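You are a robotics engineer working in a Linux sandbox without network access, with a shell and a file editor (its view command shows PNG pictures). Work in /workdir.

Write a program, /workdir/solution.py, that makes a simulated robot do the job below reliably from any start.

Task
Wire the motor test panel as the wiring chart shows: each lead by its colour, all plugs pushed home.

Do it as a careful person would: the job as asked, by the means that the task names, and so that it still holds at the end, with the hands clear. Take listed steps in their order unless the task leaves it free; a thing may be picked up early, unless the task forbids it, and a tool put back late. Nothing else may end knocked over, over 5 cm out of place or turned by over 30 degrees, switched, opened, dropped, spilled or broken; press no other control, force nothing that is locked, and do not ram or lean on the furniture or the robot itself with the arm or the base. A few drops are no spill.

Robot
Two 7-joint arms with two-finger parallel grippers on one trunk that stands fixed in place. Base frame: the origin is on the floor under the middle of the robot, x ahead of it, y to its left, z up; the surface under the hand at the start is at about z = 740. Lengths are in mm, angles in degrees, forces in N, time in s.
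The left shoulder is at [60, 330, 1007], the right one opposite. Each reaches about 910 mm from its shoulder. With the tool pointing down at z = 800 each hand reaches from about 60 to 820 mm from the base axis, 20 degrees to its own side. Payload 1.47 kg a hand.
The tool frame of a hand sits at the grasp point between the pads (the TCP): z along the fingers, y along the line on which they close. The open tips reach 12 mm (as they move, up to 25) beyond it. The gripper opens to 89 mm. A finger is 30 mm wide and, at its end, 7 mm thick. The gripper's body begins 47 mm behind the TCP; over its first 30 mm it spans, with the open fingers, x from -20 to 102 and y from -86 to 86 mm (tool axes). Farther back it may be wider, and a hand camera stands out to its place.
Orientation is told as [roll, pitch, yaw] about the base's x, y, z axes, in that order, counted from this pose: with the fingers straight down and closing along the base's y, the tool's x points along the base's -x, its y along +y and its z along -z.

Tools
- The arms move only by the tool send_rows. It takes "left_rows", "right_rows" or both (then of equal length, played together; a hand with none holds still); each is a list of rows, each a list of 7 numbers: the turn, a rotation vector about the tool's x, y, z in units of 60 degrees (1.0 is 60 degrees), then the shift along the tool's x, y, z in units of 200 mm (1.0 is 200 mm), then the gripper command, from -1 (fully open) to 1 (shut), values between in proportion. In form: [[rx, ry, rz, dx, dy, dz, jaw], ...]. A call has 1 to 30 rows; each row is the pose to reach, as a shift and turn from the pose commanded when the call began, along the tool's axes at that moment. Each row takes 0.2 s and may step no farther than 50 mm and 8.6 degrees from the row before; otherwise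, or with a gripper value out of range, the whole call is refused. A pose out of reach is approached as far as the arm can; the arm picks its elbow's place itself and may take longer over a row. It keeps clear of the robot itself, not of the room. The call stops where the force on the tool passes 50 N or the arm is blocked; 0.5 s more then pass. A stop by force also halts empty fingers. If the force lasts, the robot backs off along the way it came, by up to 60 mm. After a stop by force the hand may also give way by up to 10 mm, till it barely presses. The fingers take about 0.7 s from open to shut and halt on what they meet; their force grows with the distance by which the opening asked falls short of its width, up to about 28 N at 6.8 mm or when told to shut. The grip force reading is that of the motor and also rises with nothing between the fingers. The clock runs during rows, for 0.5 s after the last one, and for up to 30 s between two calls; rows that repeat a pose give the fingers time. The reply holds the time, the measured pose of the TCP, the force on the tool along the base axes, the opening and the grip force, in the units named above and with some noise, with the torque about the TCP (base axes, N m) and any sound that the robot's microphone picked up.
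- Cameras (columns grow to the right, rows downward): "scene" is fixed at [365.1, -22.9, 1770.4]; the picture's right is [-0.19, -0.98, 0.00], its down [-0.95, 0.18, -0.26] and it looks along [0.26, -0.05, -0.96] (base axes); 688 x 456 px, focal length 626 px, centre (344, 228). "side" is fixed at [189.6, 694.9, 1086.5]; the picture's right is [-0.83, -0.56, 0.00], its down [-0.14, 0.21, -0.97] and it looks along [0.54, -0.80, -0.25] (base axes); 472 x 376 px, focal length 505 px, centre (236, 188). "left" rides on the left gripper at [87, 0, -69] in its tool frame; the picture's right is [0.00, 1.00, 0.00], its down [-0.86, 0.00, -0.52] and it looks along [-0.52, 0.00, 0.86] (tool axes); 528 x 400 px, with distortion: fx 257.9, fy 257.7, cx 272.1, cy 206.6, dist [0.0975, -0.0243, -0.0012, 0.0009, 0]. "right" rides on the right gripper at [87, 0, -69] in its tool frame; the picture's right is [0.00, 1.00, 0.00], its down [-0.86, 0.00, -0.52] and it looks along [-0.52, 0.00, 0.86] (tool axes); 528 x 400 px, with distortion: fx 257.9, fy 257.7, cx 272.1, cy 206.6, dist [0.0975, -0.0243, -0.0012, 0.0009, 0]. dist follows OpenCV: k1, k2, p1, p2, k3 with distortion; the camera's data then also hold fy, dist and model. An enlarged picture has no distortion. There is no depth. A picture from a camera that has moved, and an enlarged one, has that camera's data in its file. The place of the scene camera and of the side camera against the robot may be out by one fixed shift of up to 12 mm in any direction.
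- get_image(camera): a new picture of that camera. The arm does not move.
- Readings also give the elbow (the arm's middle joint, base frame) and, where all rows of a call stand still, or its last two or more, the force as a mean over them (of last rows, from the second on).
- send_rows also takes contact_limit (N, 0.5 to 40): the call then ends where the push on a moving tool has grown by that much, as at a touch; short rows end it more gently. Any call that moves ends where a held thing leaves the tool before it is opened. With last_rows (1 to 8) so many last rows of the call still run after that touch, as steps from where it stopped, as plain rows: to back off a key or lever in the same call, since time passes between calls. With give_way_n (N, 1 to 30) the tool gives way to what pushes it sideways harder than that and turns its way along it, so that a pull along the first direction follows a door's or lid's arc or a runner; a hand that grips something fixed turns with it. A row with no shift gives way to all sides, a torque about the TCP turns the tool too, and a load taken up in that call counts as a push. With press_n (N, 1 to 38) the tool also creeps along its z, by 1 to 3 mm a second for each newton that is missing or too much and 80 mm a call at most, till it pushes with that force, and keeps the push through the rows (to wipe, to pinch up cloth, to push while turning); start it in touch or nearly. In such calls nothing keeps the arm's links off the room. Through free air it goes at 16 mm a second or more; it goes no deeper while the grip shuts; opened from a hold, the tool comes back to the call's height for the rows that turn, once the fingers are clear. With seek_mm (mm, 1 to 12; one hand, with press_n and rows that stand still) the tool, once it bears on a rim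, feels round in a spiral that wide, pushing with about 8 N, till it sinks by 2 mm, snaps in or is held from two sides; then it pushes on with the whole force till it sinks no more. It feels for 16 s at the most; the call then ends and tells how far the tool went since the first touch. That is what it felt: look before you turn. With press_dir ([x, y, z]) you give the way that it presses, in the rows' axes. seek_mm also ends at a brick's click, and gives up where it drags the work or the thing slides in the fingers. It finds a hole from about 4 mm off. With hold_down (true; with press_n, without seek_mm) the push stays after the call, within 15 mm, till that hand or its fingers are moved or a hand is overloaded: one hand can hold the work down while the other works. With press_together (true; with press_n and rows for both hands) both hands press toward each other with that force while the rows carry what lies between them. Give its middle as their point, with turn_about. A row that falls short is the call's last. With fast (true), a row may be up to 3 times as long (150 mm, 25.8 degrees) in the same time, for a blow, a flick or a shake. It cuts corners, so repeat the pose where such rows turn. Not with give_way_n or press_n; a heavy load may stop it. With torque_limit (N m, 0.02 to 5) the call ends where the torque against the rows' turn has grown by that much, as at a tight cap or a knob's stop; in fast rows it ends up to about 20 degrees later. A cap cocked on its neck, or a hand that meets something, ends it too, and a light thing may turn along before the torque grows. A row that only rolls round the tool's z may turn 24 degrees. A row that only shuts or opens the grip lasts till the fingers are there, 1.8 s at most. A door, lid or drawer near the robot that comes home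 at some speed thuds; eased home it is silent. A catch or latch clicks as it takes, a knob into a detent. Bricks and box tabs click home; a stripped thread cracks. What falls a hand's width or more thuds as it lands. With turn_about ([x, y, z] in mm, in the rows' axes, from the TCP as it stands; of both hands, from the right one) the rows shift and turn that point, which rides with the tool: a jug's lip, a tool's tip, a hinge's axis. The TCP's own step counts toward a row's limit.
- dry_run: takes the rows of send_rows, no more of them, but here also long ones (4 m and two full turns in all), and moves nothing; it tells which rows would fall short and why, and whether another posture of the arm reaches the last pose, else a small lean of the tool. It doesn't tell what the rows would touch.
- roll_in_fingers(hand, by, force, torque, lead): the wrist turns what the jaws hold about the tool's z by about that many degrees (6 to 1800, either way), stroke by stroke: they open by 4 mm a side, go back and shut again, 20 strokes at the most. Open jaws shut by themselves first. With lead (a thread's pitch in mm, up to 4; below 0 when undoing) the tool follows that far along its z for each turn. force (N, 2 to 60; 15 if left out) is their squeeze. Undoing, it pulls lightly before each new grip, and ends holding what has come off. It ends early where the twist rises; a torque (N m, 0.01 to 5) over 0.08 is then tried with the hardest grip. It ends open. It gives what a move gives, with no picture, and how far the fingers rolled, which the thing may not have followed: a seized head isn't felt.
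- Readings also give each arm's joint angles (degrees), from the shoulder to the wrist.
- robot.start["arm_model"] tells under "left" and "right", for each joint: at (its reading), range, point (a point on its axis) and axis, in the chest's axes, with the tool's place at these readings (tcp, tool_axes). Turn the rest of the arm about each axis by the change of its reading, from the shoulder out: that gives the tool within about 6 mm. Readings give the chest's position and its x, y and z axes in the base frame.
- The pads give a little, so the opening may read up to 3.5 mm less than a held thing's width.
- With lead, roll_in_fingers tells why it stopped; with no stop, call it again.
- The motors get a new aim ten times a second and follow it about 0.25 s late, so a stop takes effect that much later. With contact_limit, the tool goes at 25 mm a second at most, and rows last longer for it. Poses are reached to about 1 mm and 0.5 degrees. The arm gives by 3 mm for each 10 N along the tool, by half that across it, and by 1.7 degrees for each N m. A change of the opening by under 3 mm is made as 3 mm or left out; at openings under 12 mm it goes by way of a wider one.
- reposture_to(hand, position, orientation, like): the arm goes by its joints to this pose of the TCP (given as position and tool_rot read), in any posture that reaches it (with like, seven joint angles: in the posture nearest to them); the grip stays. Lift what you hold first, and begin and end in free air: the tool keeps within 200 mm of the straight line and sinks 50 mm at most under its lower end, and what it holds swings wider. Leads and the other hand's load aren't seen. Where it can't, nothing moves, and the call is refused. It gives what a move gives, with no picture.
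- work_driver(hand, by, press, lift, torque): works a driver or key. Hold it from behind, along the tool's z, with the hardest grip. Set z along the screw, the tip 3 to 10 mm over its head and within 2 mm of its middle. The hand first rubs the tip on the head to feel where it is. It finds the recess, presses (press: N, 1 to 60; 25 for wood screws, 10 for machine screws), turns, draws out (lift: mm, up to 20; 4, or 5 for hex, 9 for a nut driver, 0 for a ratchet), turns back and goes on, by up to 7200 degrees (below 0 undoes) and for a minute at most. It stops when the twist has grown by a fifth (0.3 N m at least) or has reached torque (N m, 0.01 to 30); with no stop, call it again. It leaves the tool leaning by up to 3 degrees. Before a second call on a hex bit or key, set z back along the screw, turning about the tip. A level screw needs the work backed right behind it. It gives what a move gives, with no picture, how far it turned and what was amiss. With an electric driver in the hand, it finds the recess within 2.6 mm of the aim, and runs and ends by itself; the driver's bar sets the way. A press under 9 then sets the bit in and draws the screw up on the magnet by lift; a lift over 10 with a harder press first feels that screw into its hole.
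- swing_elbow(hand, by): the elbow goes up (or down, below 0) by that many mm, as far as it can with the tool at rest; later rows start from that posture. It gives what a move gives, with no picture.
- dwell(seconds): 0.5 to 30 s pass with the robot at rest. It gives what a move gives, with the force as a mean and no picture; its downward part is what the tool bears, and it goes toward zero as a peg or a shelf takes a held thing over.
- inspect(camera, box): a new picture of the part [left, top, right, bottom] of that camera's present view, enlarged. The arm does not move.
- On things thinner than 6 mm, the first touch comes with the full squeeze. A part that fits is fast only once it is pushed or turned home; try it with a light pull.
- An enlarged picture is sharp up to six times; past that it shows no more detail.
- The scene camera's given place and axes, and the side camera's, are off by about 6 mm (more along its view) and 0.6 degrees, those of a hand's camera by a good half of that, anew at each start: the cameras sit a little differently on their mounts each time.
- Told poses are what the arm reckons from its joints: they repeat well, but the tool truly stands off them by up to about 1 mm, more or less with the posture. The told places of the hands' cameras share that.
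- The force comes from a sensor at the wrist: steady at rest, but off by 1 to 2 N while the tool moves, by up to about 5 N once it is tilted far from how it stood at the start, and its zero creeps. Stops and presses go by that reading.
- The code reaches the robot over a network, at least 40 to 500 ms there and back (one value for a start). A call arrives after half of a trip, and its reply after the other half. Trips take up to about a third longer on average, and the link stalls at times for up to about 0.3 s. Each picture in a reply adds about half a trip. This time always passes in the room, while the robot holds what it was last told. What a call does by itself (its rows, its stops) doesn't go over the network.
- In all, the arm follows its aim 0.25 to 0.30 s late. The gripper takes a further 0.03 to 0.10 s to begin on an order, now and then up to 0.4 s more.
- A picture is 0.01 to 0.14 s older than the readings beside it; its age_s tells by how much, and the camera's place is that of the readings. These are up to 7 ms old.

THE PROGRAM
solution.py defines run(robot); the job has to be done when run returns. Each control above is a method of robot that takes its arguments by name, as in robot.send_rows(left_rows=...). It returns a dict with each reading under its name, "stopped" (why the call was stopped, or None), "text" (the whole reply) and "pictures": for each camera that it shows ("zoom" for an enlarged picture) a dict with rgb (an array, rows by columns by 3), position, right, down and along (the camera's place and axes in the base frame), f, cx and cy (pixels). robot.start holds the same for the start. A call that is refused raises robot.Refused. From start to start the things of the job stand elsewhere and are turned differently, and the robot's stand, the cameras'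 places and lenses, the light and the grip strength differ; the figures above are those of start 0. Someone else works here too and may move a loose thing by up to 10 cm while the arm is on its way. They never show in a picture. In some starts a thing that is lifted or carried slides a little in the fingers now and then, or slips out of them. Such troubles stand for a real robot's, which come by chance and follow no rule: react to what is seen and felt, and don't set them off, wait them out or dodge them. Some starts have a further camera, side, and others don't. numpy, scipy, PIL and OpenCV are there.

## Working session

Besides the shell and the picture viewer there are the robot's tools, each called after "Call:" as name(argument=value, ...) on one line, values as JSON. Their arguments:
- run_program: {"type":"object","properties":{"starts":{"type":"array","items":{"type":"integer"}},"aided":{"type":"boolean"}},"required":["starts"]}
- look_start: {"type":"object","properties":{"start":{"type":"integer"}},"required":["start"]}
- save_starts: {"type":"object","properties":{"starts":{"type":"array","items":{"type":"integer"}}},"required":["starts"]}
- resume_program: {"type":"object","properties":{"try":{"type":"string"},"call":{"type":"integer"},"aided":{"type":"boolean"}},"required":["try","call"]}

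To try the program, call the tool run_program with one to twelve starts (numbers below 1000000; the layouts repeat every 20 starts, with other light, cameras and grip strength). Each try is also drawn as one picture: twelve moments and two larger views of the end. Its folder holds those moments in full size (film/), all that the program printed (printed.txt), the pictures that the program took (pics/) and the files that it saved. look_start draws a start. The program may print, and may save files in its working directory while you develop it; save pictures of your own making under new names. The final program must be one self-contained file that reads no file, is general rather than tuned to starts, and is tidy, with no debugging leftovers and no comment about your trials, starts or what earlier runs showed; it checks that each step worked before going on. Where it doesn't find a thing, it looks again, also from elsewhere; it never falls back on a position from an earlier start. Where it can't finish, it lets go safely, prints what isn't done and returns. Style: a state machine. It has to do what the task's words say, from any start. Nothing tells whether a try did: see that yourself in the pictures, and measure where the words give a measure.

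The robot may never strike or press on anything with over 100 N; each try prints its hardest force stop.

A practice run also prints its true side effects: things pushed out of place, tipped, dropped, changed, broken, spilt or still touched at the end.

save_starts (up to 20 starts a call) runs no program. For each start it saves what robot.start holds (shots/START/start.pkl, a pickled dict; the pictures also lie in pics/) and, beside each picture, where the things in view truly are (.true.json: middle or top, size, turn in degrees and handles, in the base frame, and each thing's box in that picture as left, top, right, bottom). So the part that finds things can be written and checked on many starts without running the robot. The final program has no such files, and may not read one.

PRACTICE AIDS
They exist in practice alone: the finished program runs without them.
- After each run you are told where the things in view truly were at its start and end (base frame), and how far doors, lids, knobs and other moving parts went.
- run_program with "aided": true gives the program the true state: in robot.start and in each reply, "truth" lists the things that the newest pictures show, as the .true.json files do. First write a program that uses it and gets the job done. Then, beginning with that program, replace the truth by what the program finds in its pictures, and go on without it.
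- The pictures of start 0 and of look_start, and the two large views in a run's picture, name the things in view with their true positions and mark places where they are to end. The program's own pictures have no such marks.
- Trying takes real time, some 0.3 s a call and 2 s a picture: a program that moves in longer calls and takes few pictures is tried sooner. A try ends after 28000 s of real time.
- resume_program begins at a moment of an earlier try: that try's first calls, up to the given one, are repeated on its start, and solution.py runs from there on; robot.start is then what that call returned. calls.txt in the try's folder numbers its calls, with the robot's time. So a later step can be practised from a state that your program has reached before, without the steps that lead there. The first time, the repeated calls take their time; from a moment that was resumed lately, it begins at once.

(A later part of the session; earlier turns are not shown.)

View /workdir/v/m0.png

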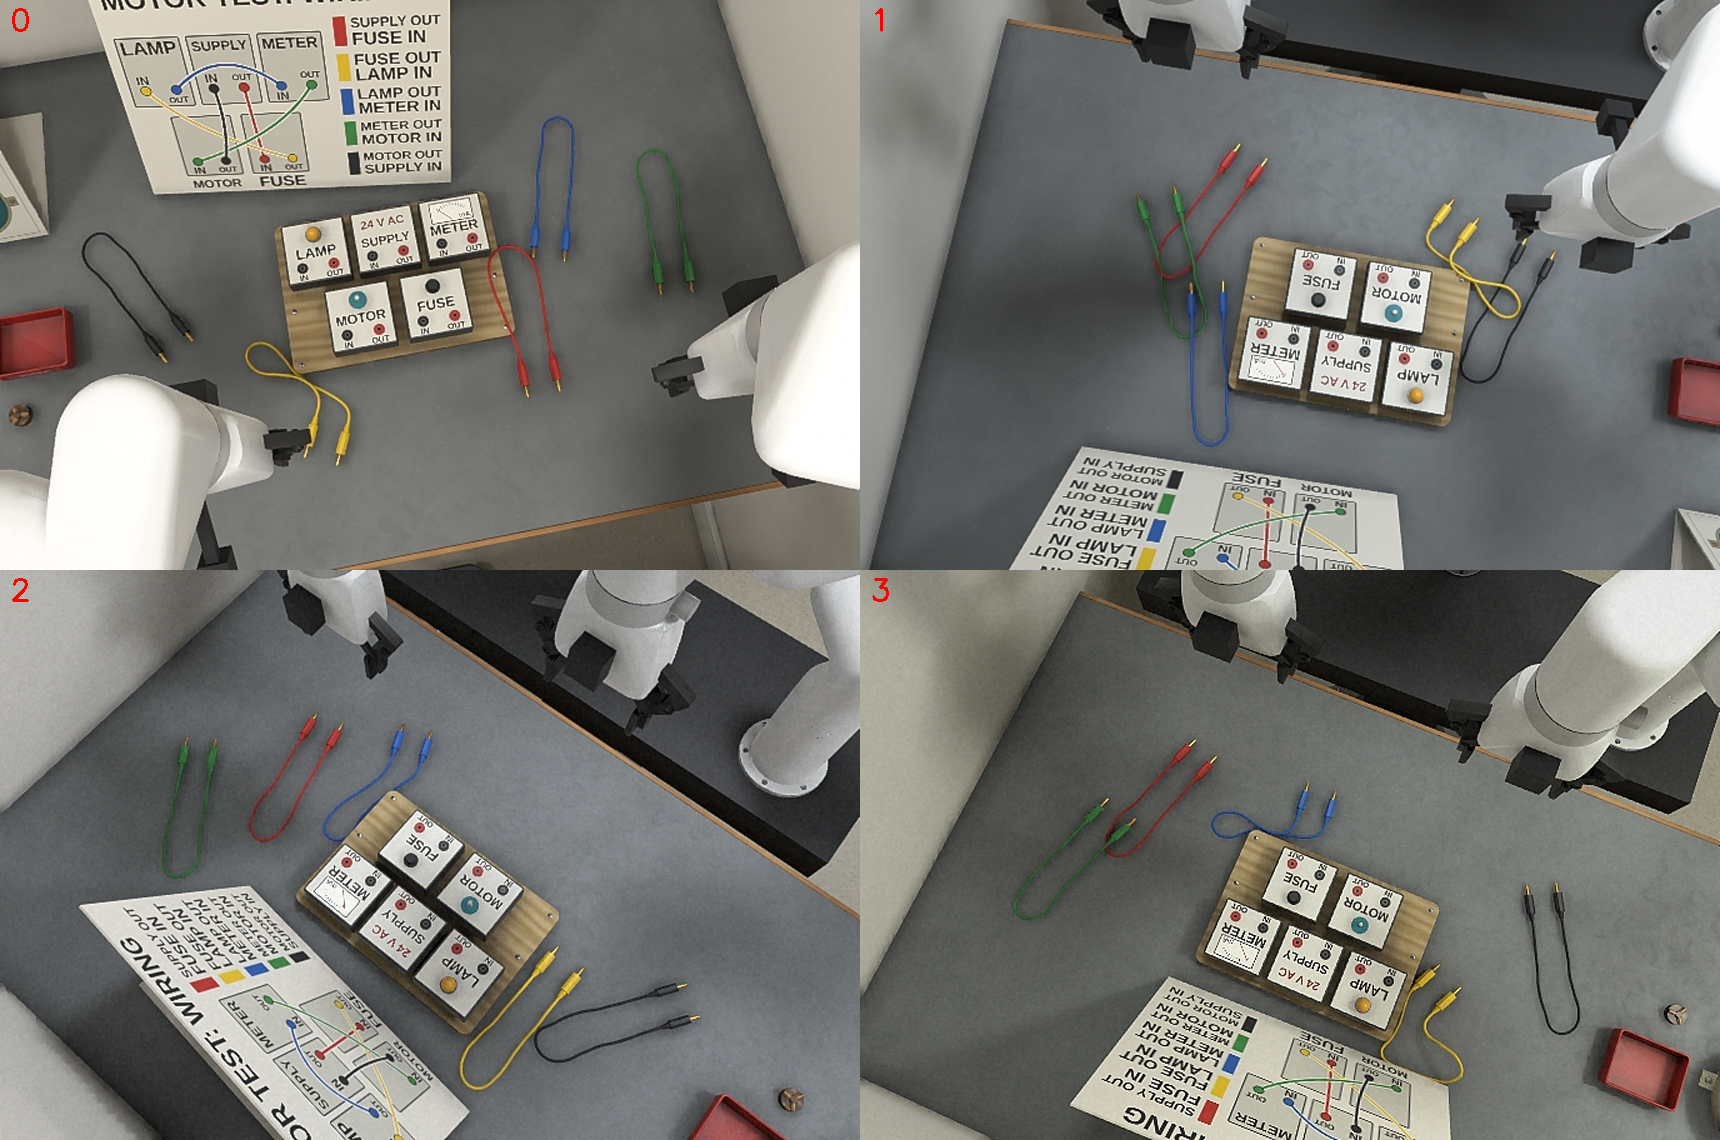

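View /workdir/v/m1.png

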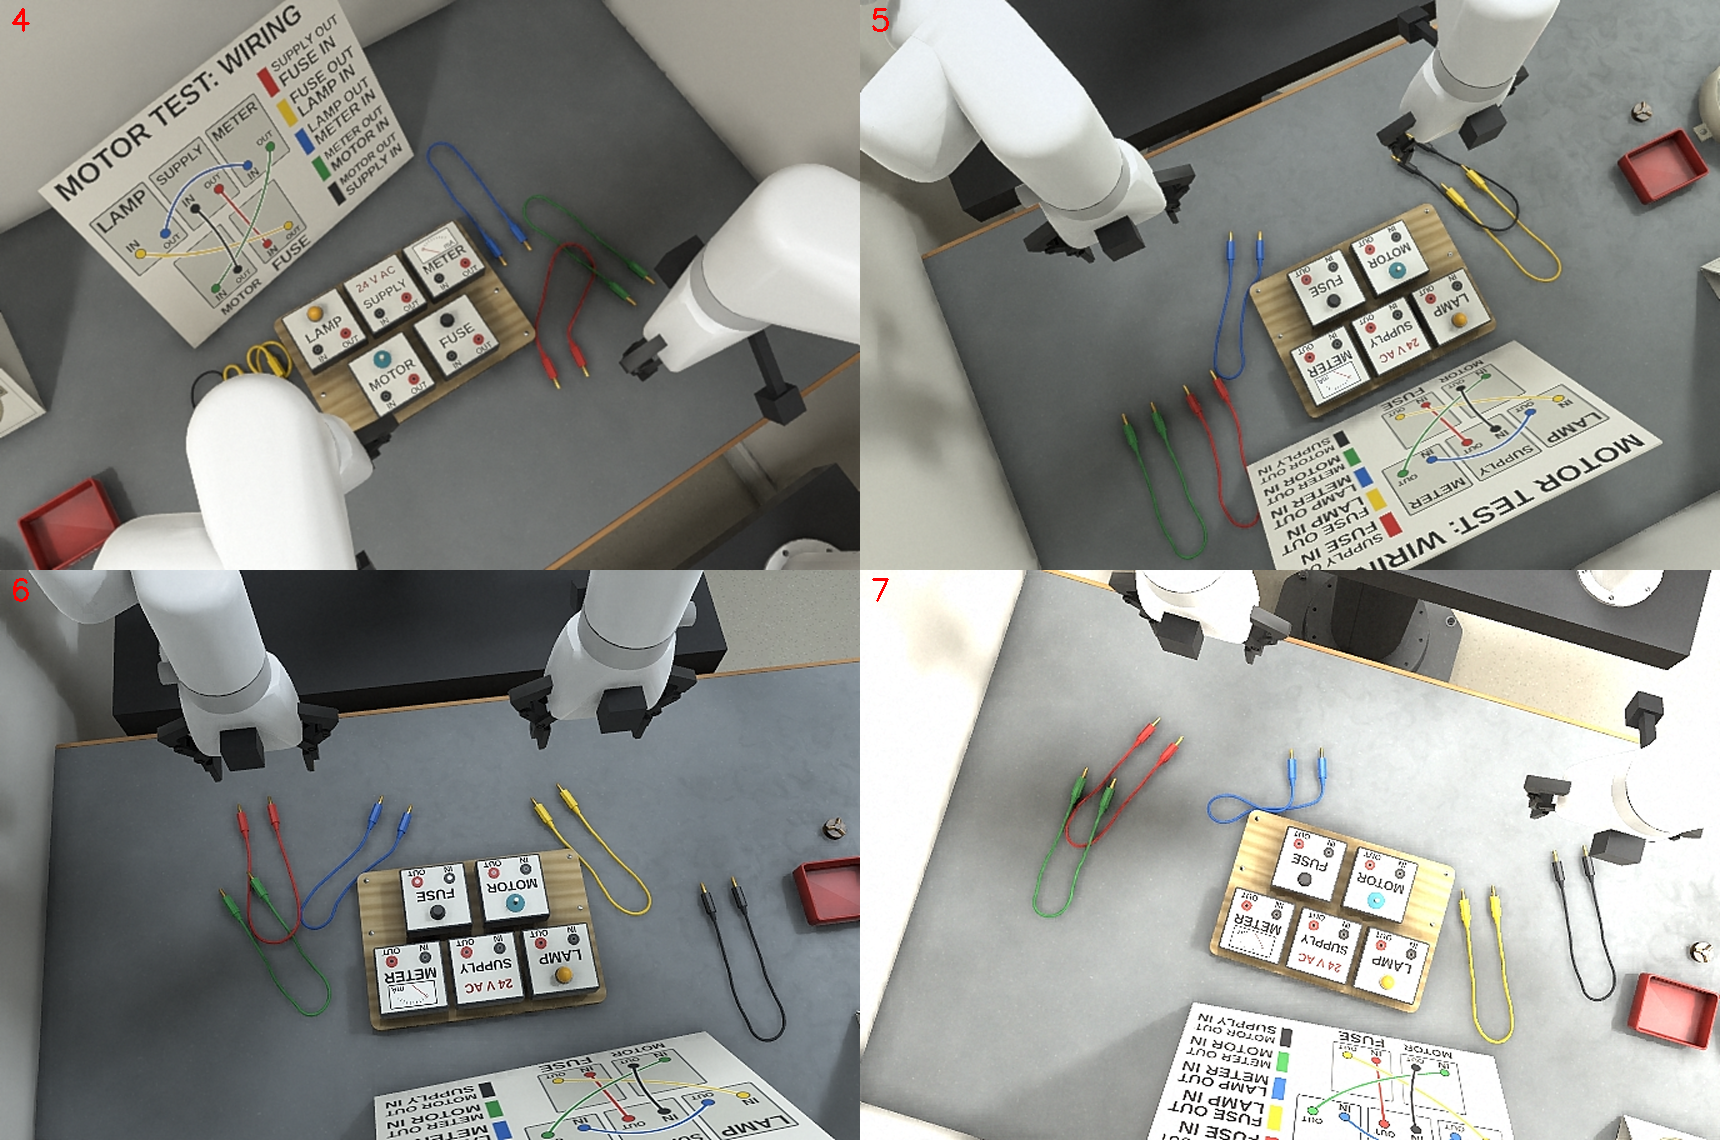

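View /workdir/v/m2.png

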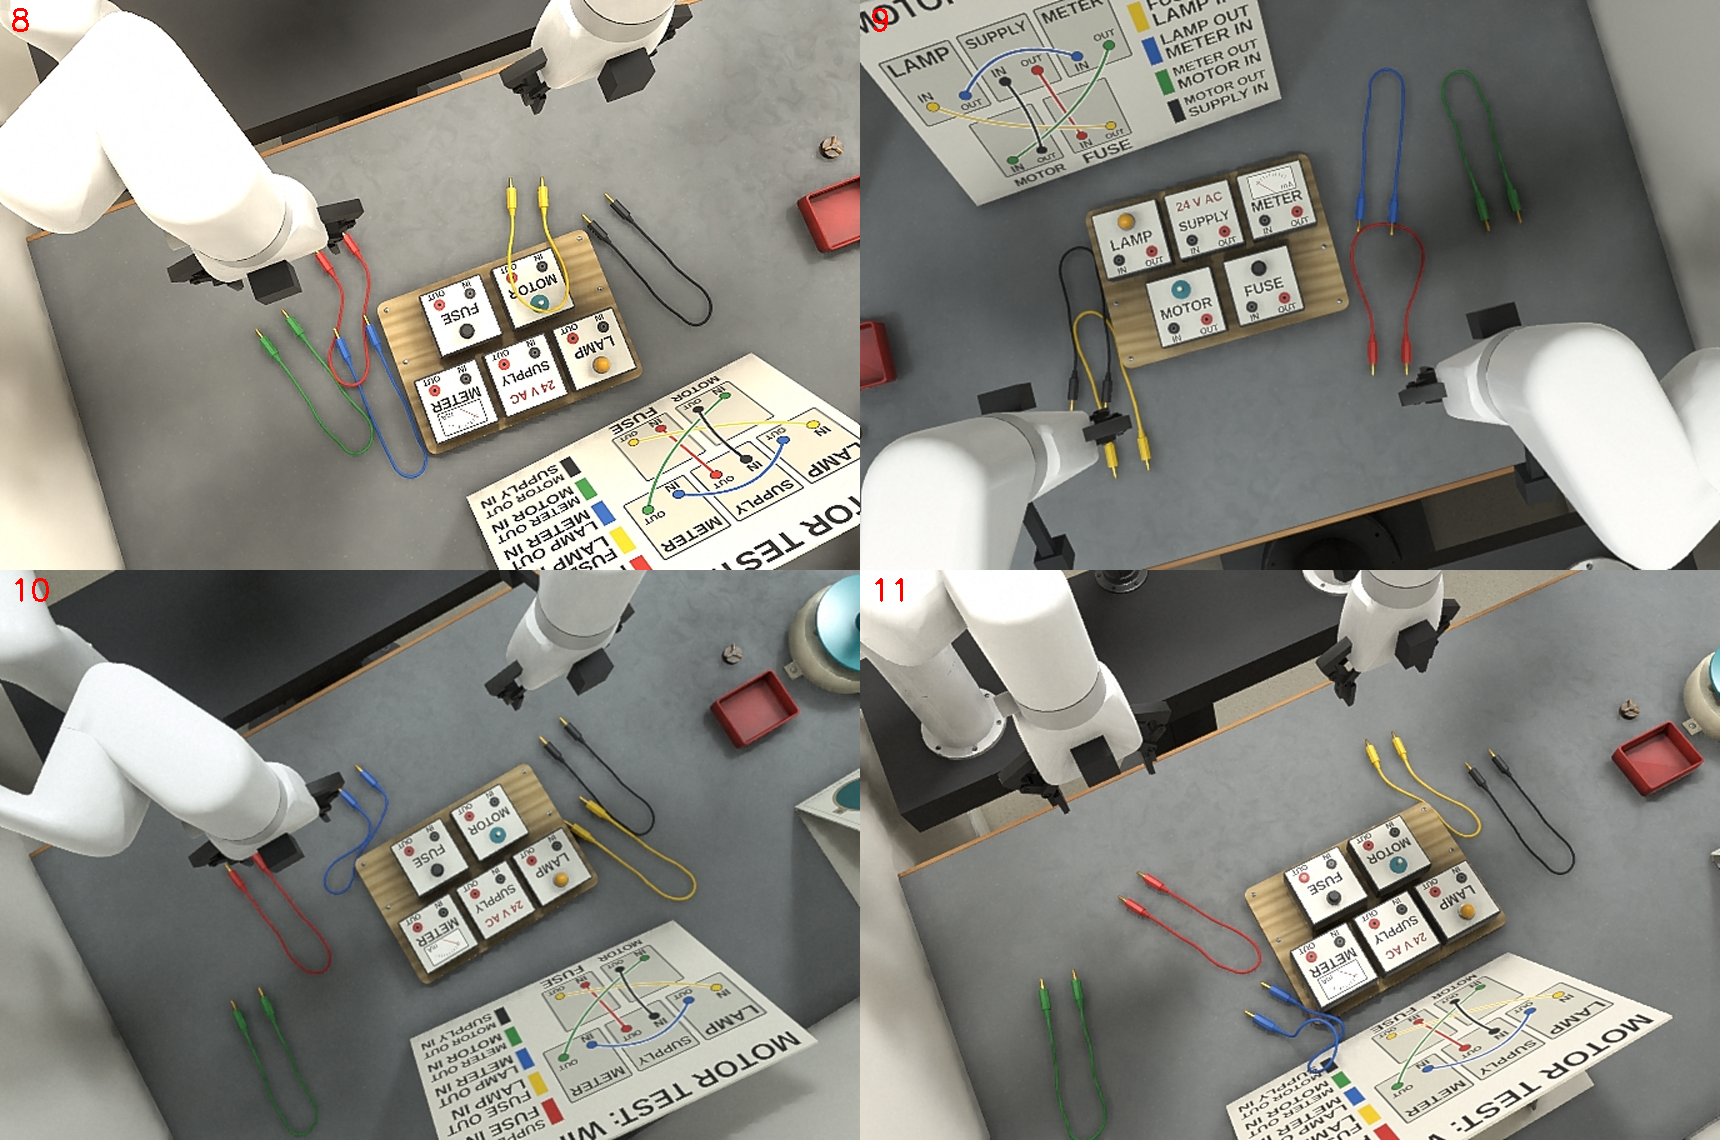

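View /workdir/v/m3.png

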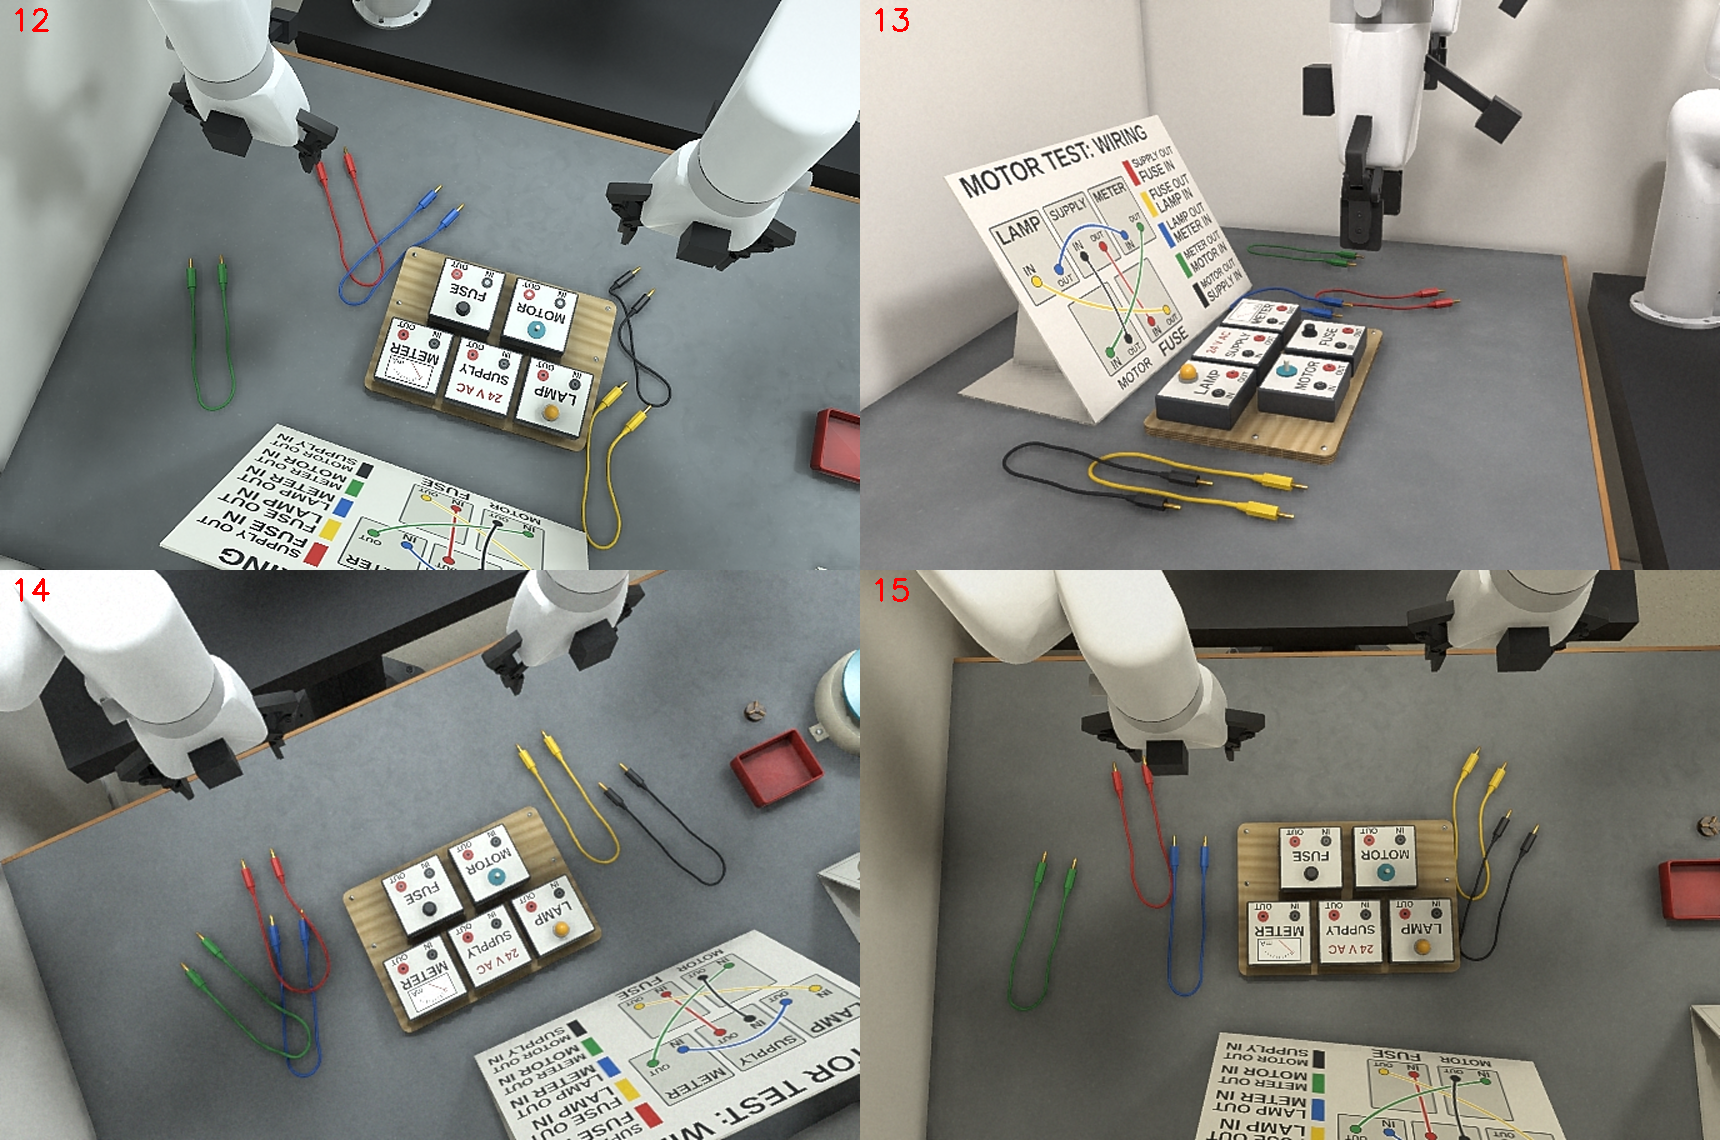

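View /workdir/v/m4.png

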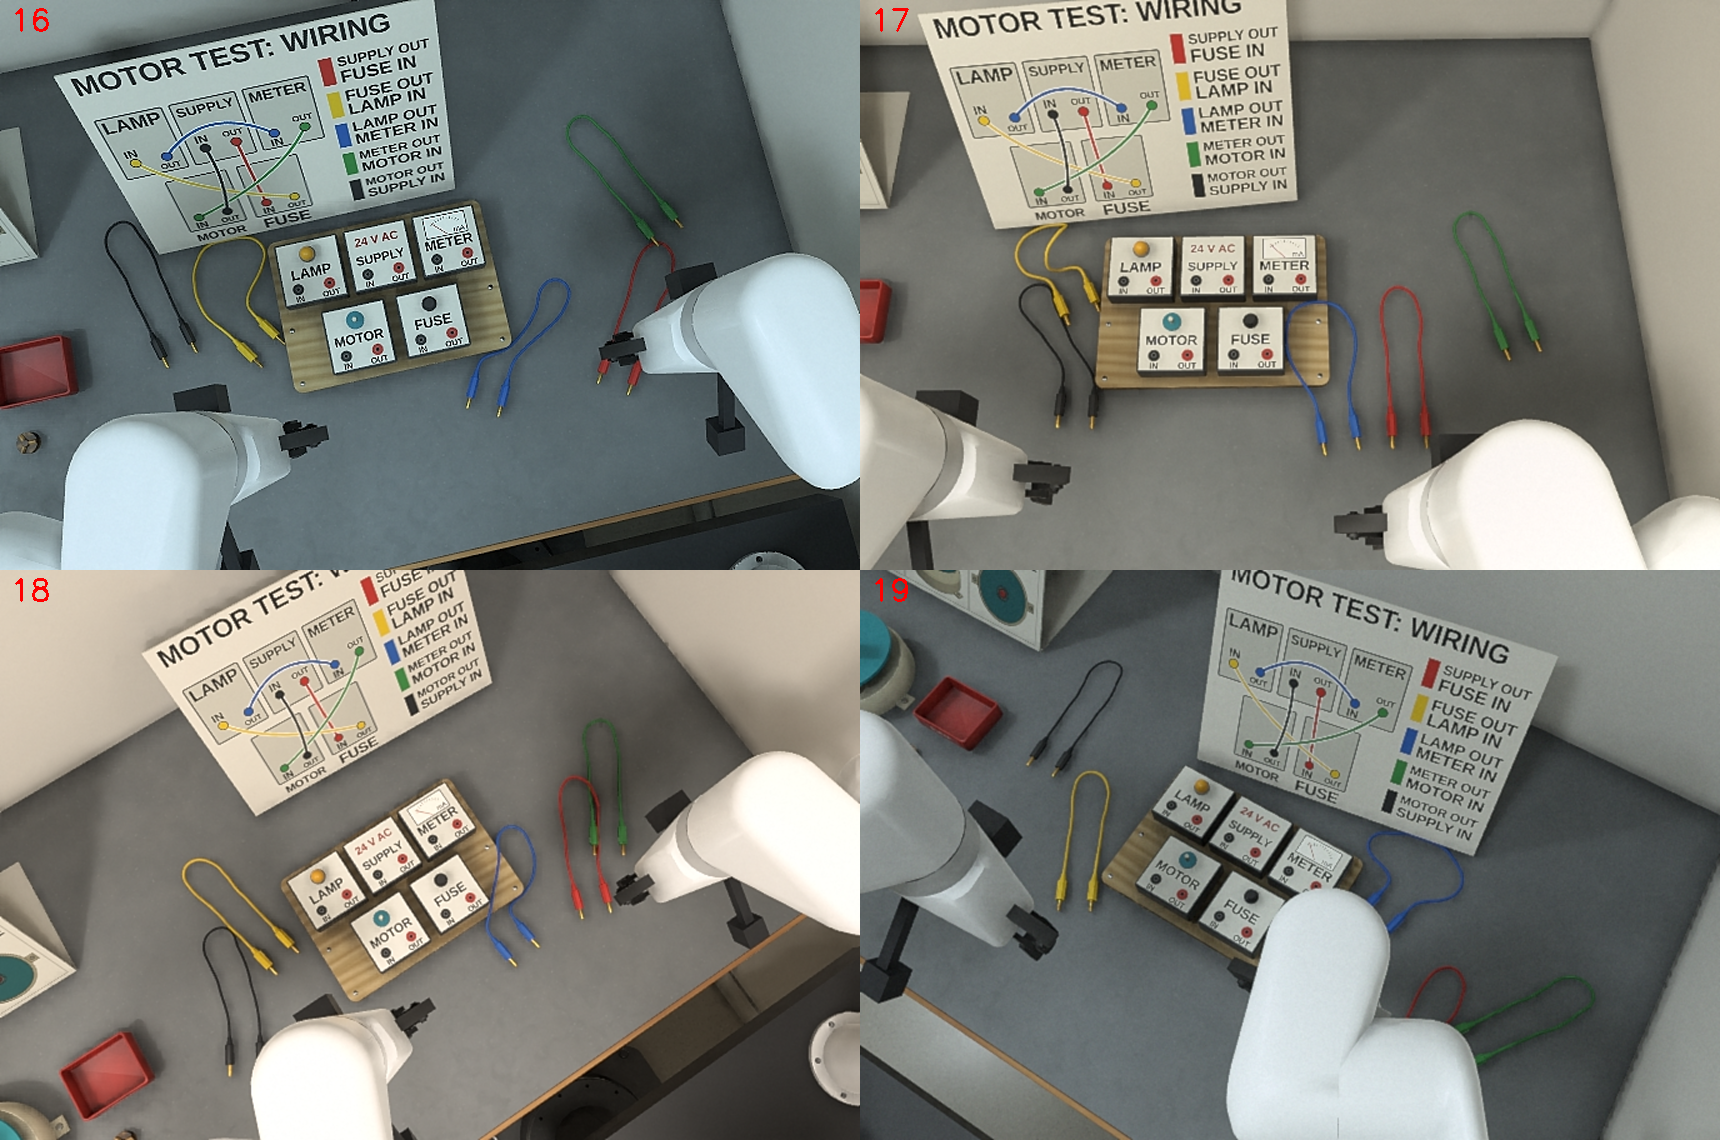

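```bash
cd /workdir; python3 -c "
import json,glob
for i in range(20):
    T={}
    for f in glob.glob(f'shots/{i}/pics/*.true.json'):
        for t in json.load(open(f))['things']:
            T[(t['name'],tuple(t['centre']))]=t
    print(i,' '.join(f\"{k[0][:3]}({k[1][0]:.0f},{k[1][1]:.0f},{k[1][2]:.0f};{t.get('yaw')},{t.get('tilt')})\" for k,t in sorted(T.items()) if 'lead' not in k[0]))
"
cat > solution.py <<'E'
import numpy as np, cv2, time, pickle
from scipy.spatial.transform import Rotation as Ro
R0=np.diag([-1.,1,-1])
def rot(rpy): return Ro.from_euler('xyz',rpy,degrees=True).as_matrix()@R0
class B:
    def __init__(s,robot):
        s.r=robot; s.last=robot.start; s.jaw={'left':-1,'right':-1}
    def pose(s,h): return np.array(s.last[h+'_position']),rot(s.last[h+'_tool_rot'])
    def move(s,h,p,R,jaw=None,**k):
        p0,Ra=s.pose(h)
        if jaw is not None: s.jaw[h]=jaw
        d=Ra.T@(np.array(p)-p0); w=Ro.from_matrix(Ra.T@R).as_rotvec(degrees=True)
        n=int(max(2,np.ceil(np.linalg.norm(d)/30),np.ceil(np.linalg.norm(w)/7)))
        rows=[[*(w*i/n/60),*(d*i/n/200),s.jaw[h]] for i in range(1,n+1)]
        rows+= [rows[-1]]*2
        t=time.time()
        s.last=s.r.send_rows(**{h+'_rows':[[float(x) for x in r] for r in rows]},**k)
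        print('move',h,round(time.time()-t,2),list(s.last['pictures']),s.last['text'])
def run(robot):
    b=B(robot)
    print(dir(robot))
    P={}
    def z(name,cam,box):
        t=time.time()
        r=robot.inspect(camera=cam,box=box); P[name]=r['pictures']['zoom']
        print(name,time.time()-t,r['text'],{k:(v if k!='rgb' else v.shape) for k,v in P[name].items()})
    b.move('left',[400,350,1000],rot([0,0,0]))
    b.move('right',[520,-200,850],rot([0,0,0]),jaw=1)
    z('a','right',[0,0,528,400])
    z('b','right',[200,0,400,150])
    b.move('right',[620,-40,900],rot([0,20,0]),jaw=-1)
    z('c','right',[100,50,430,300])
    z('d','side',[150,100,400,300])
    b.move('right',[500,-200,800],rot([0,0,0]),jaw=-1)
    z('e','right',[200,80,350,220])
    z('f','side',[300,150,420,280])
    b.move('right',[400,-100,790],rot([0,0,0]),jaw=1)
    b.move('right',[400,-100,740],rot([0,0,0]),jaw=1,contact_limit=4)
    b.move('right',[400,-100,790],rot([0,0,0]),jaw=0.3)
    b.move('right',[400,-100,740],rot([0,0,0]),contact_limit=4)
    b.move('right',[400,-100,790],rot([0,0,0]),jaw=-1)
    b.move('right',[400,-100,740],rot([0,0,0]),contact_limit=4)
    b.move('right',[400,-100,900],rot([0,0,0]),jaw=-1)
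    print(b.last.keys(), b.last.get('truth'))
    pickle.dump(P,open('P.pkl','wb'))
E
```

```text
0 bla(630,299,746;-60.0,90) bla(651,262,746;-60.0,90) blu(671,-275,746;-107.0,90) blu(684,-234,746;-107.0,90) gre(596,-432,746;-96.0,90) gre(601,-389,746;-96.0,90) red(498,-220,746;-90.0,90) red(498,-177,746;-90.0,90) yel(456,73,746;-114.0,90) yel(474,112,746;-114.0,90)
1 bla(415,131,746;-109.0,90) bla(429,172,746;-109.0,90) blu(552,-257,746;-78.0,90) blu(562,-299,746;-77.0,89) gre(428,-345,746;-65.0,88) gre(447,-391,746;-58.0,87) red(353,-286,746;-115.0,90) red(368,-245,746;-114.0,90) red(562,405,755;-90.0,0) yel(378,21,746;-118.0,90) yel(398,59,746;-118.0,90)
2 bla(451,387,746;-125.0,90) bla(476,422,746;-125.0,90) blu(373,-85,746;-67.0,90) blu(389,-125,746;-67.0,90) gre(580,-320,746;-55.0,90) gre(605,-355,746;-55.0,90) red(445,-201,746;-77.0,90) red(455,-243,746;-77.0,90) yel(521,240,746;-93.0,90) yel(522,283,746;-93.0,90)
3 bla(381,326,746;-62.0,90) bla(401,288,746;-62.0,90) blu(380,-34,746;-85.0,90) blu(384,-77,746;-85.0,90) gre(524,-356,746;-108.0,90) gre(535,-306,746;-113.0,90) red(386,-274,746;-109.0,90) red(399,-233,746;-108.0,90) yel(559,187,746;-116.0,90) yel(578,226,746;-116.0,90)
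4 bla(517,208,746;-106.0,90) bla(529,249,746;-106.0,90) blu(645,-251,746;-89.0,90) blu(646,-294,746;-89.0,90) gre(499,-365,746;-75.0,89) gre(510,-406,746;-75.0,90) red(453,-260,746;-100.0,90) red(460,-217,746;-99.0,90) yel(653,136,746;-86.0,90) yel(656,93,746;-87.0,90)
5 bla(369,203,746;-60.0,90) bla(390,166,746;-60.0,90) blu(393,-127,746;-115.0,90) blu(411,-88,746;-115.0,90) gre(571,-365,746;-93.0,90) gre(573,-322,746;-93.0,90) red(569,-225,746;-86.0,90) red(572,-268,746;-86.0,90) wir(785,-29,873;-91.0,0) yel(452,249,746;-73.0,90) yel(464,207,746;-73.0,90)
6 bla(549,373,746;-86.0,90) bla(552,330,746;-86.0,90) blu(368,-95,746;-116.0,90) blu(387,-56,746;-116.0,90) gre(457,-263,746;-62.0,90) gre(477,-301,746;-62.0,90) red(351,-237,746;-81.0,90) red(358,-280,746;-81.0,90) wir(828,81,873;-86.0,0) yel(380,173,746;-66.0,90) yel(397,134,746;-66.0,90)
7 bla(497,396,746;-63.0,90) bla(517,358,746;-63.0,90) blu(471,-1,746;-71.0,90) blu(484,-42,746;-71.0,90) gre(594,-322,746;-95.0,90) gre(597,-280,746;-94.0,88) mel(572,580,747;-90.0,0) red(493,-254,746;-114.0,90) red(511,-214,746;-114.0,90) yel(590,286,746;-67.0,90) yel(606,246,746;-67.0,90)
8 bla(447,225,746;-68.0,90) bla(463,186,746;-68.0,90) blu(490,-146,746;-87.0,90) blu(492,-189,746;-86.0,90) gre(443,-240,746;-73.0,90) gre(456,-281,746;-73.0,90) red(364,-133,746;-75.0,90) red(374,-175,746;-75.0,90) yel(381,95,746;-109.0,90) yel(395,136,746;-109.0,90)
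9 bla(485,200,746;-109.0,90) bla(499,241,746;-109.0,90) blu(609,-216,746;-111.0,90) blu(624,-176,746;-111.0,90) gre(581,-372,746;-90.0,90) gre(581,-329,746;-90.0,90) mel(522,530,747;-90.0,0) red(430,-182,746;-105.0,90) red(442,-141,746;-105.0,90) yel(402,172,746;-93.0,90) yel(404,214,746;-93.0,90)
10 bla(449,256,746;-78.0,90) bla(459,214,746;-78.0,90) blu(356,-47,746;-75.0,90) blu(367,-89,746;-75.0,90) gre(571,-383,746;-95.0,90) gre(574,-340,746;-95.0,90) red(384,-249,746;-82.0,90) red(390,-291,746;-82.0,90) yel(568,221,746;-68.0,90) yel(586,183,746;-65.0,90)
11 bla(504,351,746;-87.0,90) bla(506,308,746;-87.0,90) blu(653,-101,746;-58.0,90) blu(676,-136,746;-57.0,90) gre(515,-373,746;-101.0,90) gre(524,-331,746;-101.0,90) red(432,-183,746;-61.0,90) red(453,-220,746;-61.0,90) yel(401,192,746;-100.0,90) yel(408,234,746;-100.0,90)
12 bla(417,123,746;-127.0,90) bla(444,152,746;-118.0,90) blu(378,-174,746;-116.0,90) blu(397,-135,746;-116.0,90) gre(569,-418,746;-65.0,90) gre(587,-457,746;-65.0,90) red(357,-302,746;-56.0,90) red(381,-337,746;-56.0,90) yel(581,142,746;-121.0,90) yel(603,179,746;-121.0,90)
13 bla(585,234,746;-90.0,90) bla(600,274,746;-90.0,90) blu(544,-217,746;-98.0,90) blu(550,-174,746;-98.0,90) gre(567,-428,746;-98.0,90) gre(573,-385,746;-98.0,90) red(388,-258,746;-55.0,90) red(412,-293,746;-55.0,90) red(562,505,755;-90.0,0) yel(497,215,746;-91.0,90) yel(498,258,746;-91.0,90)
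14 bla(531,270,746;-73.0,90) bla(544,229,746;-73.0,90) blu(517,-284,746;-102.0,90) blu(527,-244,746;-107.0,90) gre(493,-370,746;-69.0,90) gre(524,-404,746;-70.0,90) red(426,-286,746;-95.0,90) red(430,-243,746;-95.0,90) yel(437,187,746;-85.0,90) yel(440,144,746;-85.0,90)
15 bla(465,241,746;-122.0,90) bla(488,277,746;-122.0,90) blu(498,-219,746;-90.0,90) blu(500,-177,746;-92.0,90) gre(518,-404,746;-103.0,90) gre(528,-362,746;-103.0,90) red(381,-258,746;-78.0,90) red(390,-300,746;-78.0,90) yel(373,202,746;-122.0,90) yel(395,239,746;-122.0,90)
16 bla(555,389,746;-74.0,90) bla(567,348,746;-74.0,90) blu(392,-51,746;-118.0,90) blu(412,-13,746;-118.0,90) gre(572,-299,746;-65.0,90) gre(590,-338,746;-65.0,90) red(381,-231,746;-124.0,90) red(405,-196,746;-124.0,90) yel(525,273,746;-56.0,90) yel(549,237,746;-56.0,90)
17 bla(532,222,746;-89.0,90) bla(534,264,746;-92.0,90) blu(495,-68,746;-81.0,90) blu(502,-111,746;-81.0,90) gre(613,-308,746;-74.0,90) gre(625,-350,746;-74.0,90) red(503,-199,746;-90.0,90) red(503,-156,746;-90.0,90) yel(667,273,746;-65.0,90) yel(685,234,746;-65.0,90)
18 bla(521,366,746;-119.0,90) bla(541,404,746;-119.0,90) blu(450,-3,746;-84.0,90) blu(455,-46,746;-84.0,90) gre(494,-247,746;-123.0,90) gre(518,-210,746;-123.0,90) red(437,-175,746;-110.0,90) red(452,-134,746;-110.0,90) yel(629,295,746;-77.0,90) yel(639,253,746;-77.0,90)
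19 bla(624,420,746;-84.0,90) bla(628,377,746;-84.0,90) blu(658,-155,746;-103.0,90) blu(668,-113,746;-103.0,90) gre(550,-324,746;-125.0,90) gre(575,-289,746;-125.0,90) red(458,-266,746;-93.0,90) red(460,-223,746;-93.0,90) yel(466,254,746;-60.0,90) yel(488,216,746;-60.0,90)
```

Call:
run_program(starts=[0], aided=true)

```text
start 0: the program ran to its end; ended at 26 s after 17 calls; force stops 0; side effects: none; picture: runs/002_start0/film.png
truly, at the start (base frame, mm): red lead middle [609.0, -195.0, 750.0]; red plug middle [498.0, -177.0, 746.0], turned -90.0 degrees; red plug middle [498.0, -220.0, 746.0], turned -90.0 degrees; yellow lead middle [553.0, 120.0, 743.0]; yellow plug middle [474.0, 112.0, 746.0], turned -114.0 degrees; yellow plug middle [456.0, 73.0, 746.0], turned -114.0 degrees; blue lead middle [785.0, -288.0, 743.0]; blue plug middle [684.0, -234.0, 746.0], turned -107.0 degrees; blue plug middle [671.0, -275.0, 746.0], turned -107.0 degrees; green lead middle [710.0, -423.0, 743.0]; green plug middle [601.0, -389.0, 746.0], turned -96.0 degrees; green plug middle [596.0, -432.0, 746.0], turned -96.0 degrees; black lead middle [738.0, 336.0, 743.0]; black plug middle [630.0, 299.0, 746.0], turned -60.0 degrees; black plug middle [651.0, 262.0, 746.0], turned -60.0 degrees
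truly, at the end (base frame, mm): red lead middle [609.0, -195.0, 750.0]; red plug middle [498.0, -177.0, 746.0], turned -90.0 degrees; red plug middle [498.0, -220.0, 746.0], turned -90.0 degrees; yellow lead middle [553.0, 120.0, 743.0]; yellow plug middle [474.0, 112.0, 746.0], turned -114.0 degrees; yellow plug middle [456.0, 73.0, 746.0], turned -114.0 degrees; blue lead middle [785.0, -288.0, 743.0]; blue plug middle [684.0, -234.0, 746.0], turned -107.0 degrees; blue plug middle [671.0, -275.0, 746.0], turned -107.0 degrees; green lead middle [710.0, -423.0, 743.0]; green plug middle [601.0, -389.0, 746.0], turned -96.0 degrees; green plug middle [596.0, -432.0, 746.0], turned -96.0 degrees; black lead middle [738.0, 336.0, 743.0]; black plug middle [630.0, 299.0, 746.0], turned -60.0 degrees; black plug middle [651.0, 262.0, 746.0], turned -60.0 degrees; melted brown coupler middle [572.0, 480.0, 747.0], turned -90.0 degrees
est axes', 'truth', 'pictures']) [{'name': 'red lead', 'centre': [609.0, -195.0, 750.0], 'corners': [[524.0, -177.0, 746.0], [524.0, -220.0, 746.0], [671.0, -214.0, 745.0], [669.0, -169.0, 757.0]], 'top_z': 761.0}, {'name': 'red plug', 'centre': [498.0, -177.0, 746.0], 'size': [12.0, 12.0, 54.0], 'yaw': -90.0, 'tilt': 90, 'foot_top_z': [738.0, 754.0]}, {'name': 'red plug', 'centre': [498.0, -220.0, 746.0], 'size': [12.0, 12.0, 54.0], 'yaw': -90.0, 'tilt': 90, 'foot_top_z': [738.0, 754.0]}, {'name': 'yellow lead', 'centre': [553.0, 120.0, 743.0], 'corners': [[480.0, 62.0, 746.0], [492.0, 58.0, 746.0], [611.0, 165.0, 742.0], [596.0, 181.0, 742.0]], 'top_z': 746.0}, {'name': 'yellow plug', 'centre': [474.0, 112.0, 746.0], 'size': [12.0, 12.0, 54.0], 'yaw': -114.0, 'tilt': 90, 'foot_top_z': [738.0, 754.0]}, {'name': 'yellow plug', 'centre': [456.0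, 73.0, 746.0], 'size': [12.0, 12.0, 54.0], 'yaw': -114.0, 'tilt': 90, 'foot_top_z': [738.0, 754.0]}, {'name': 'blue lead', 'centre': [785.0, -288.0, 743.0], 'corners': [[696.0, -283.0, 746.0], [852.0, -323.0, 742.0], [861.0, -297.0, 742.0], [709.0, -242.0, 746.0]], 'top_z': 746.0}, {'name': 'blue plug', 'centre': [684.0, -234.0, 746.0], 'size': [12.0, 12.0, 54.0], 'yaw': -107.0, 'tilt': 90, 'foot_top_z': [738.0, 754.0]}, {'name': 'blue plug', 'centre': [671.0, -275.0, 746.0], 'size': [12.0, 12.0, 54.0], 'yaw': -107.0, 'tilt': 90, 'foot_top_z': [738.0, 754.0]}, {'name': 'green lead', 'centre': [710.0, -423.0, 743.0], 'corners': [[622.0, -435.0, 746.0], [778.0, -446.0, 742.0], [779.0, -412.0, 742.0], [627.0, -392.0, 746.0]], 'top_z': 746.0}, {'name': 'green plug', 'centre': [601.0, -389.0, 746.0], 'size': [12.0, 12.0, 54.0], 'yaw': -96.0, 'tilt': 90, 'foot_top_z': [738.0, 754.0]}, {'name': 'green plug', 'centre': [596.0, -432.0, 746.0], 'size': [12.0, 12.0, 54.0], 'yaw': -96.0, 'tilt': 90, 'foot_top_z': [738.0, 754.0]}, {'name': 'black lead', 'centre': [738.0, 336.0, 743.0], 'corners': [[652.0, 312.0, 746.0], [674.0, 275.0, 746.0], [806.0, 358.0, 742.0], [787.0, 386.0, 742.0]], 'top_z': 746.0}, {'name': 'black plug', 'centre': [630.0, 299.0, 746.0], 'size': [12.0, 12.0, 54.0], 'yaw': -60.0, 'tilt': 90, 'foot_top_z': [738.0, 754.0]}, {'name': 'black plug', 'centre': [651.0, 262.0, 746.0], 'size': [12.0, 12.0, 54.0], 'yaw': -60.0, 'tilt': 90, 'foot_top_z': [738.0, 754.0]}, {'name': 'melted brown coupler', 'centre': [572.0, 480.0, 747.0], 'size': [28.0, 28.0, 15.0], 'yaw': -90.0, 'tilt': 0, 'foot_top_z': [740.0, 755.0]}]
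```

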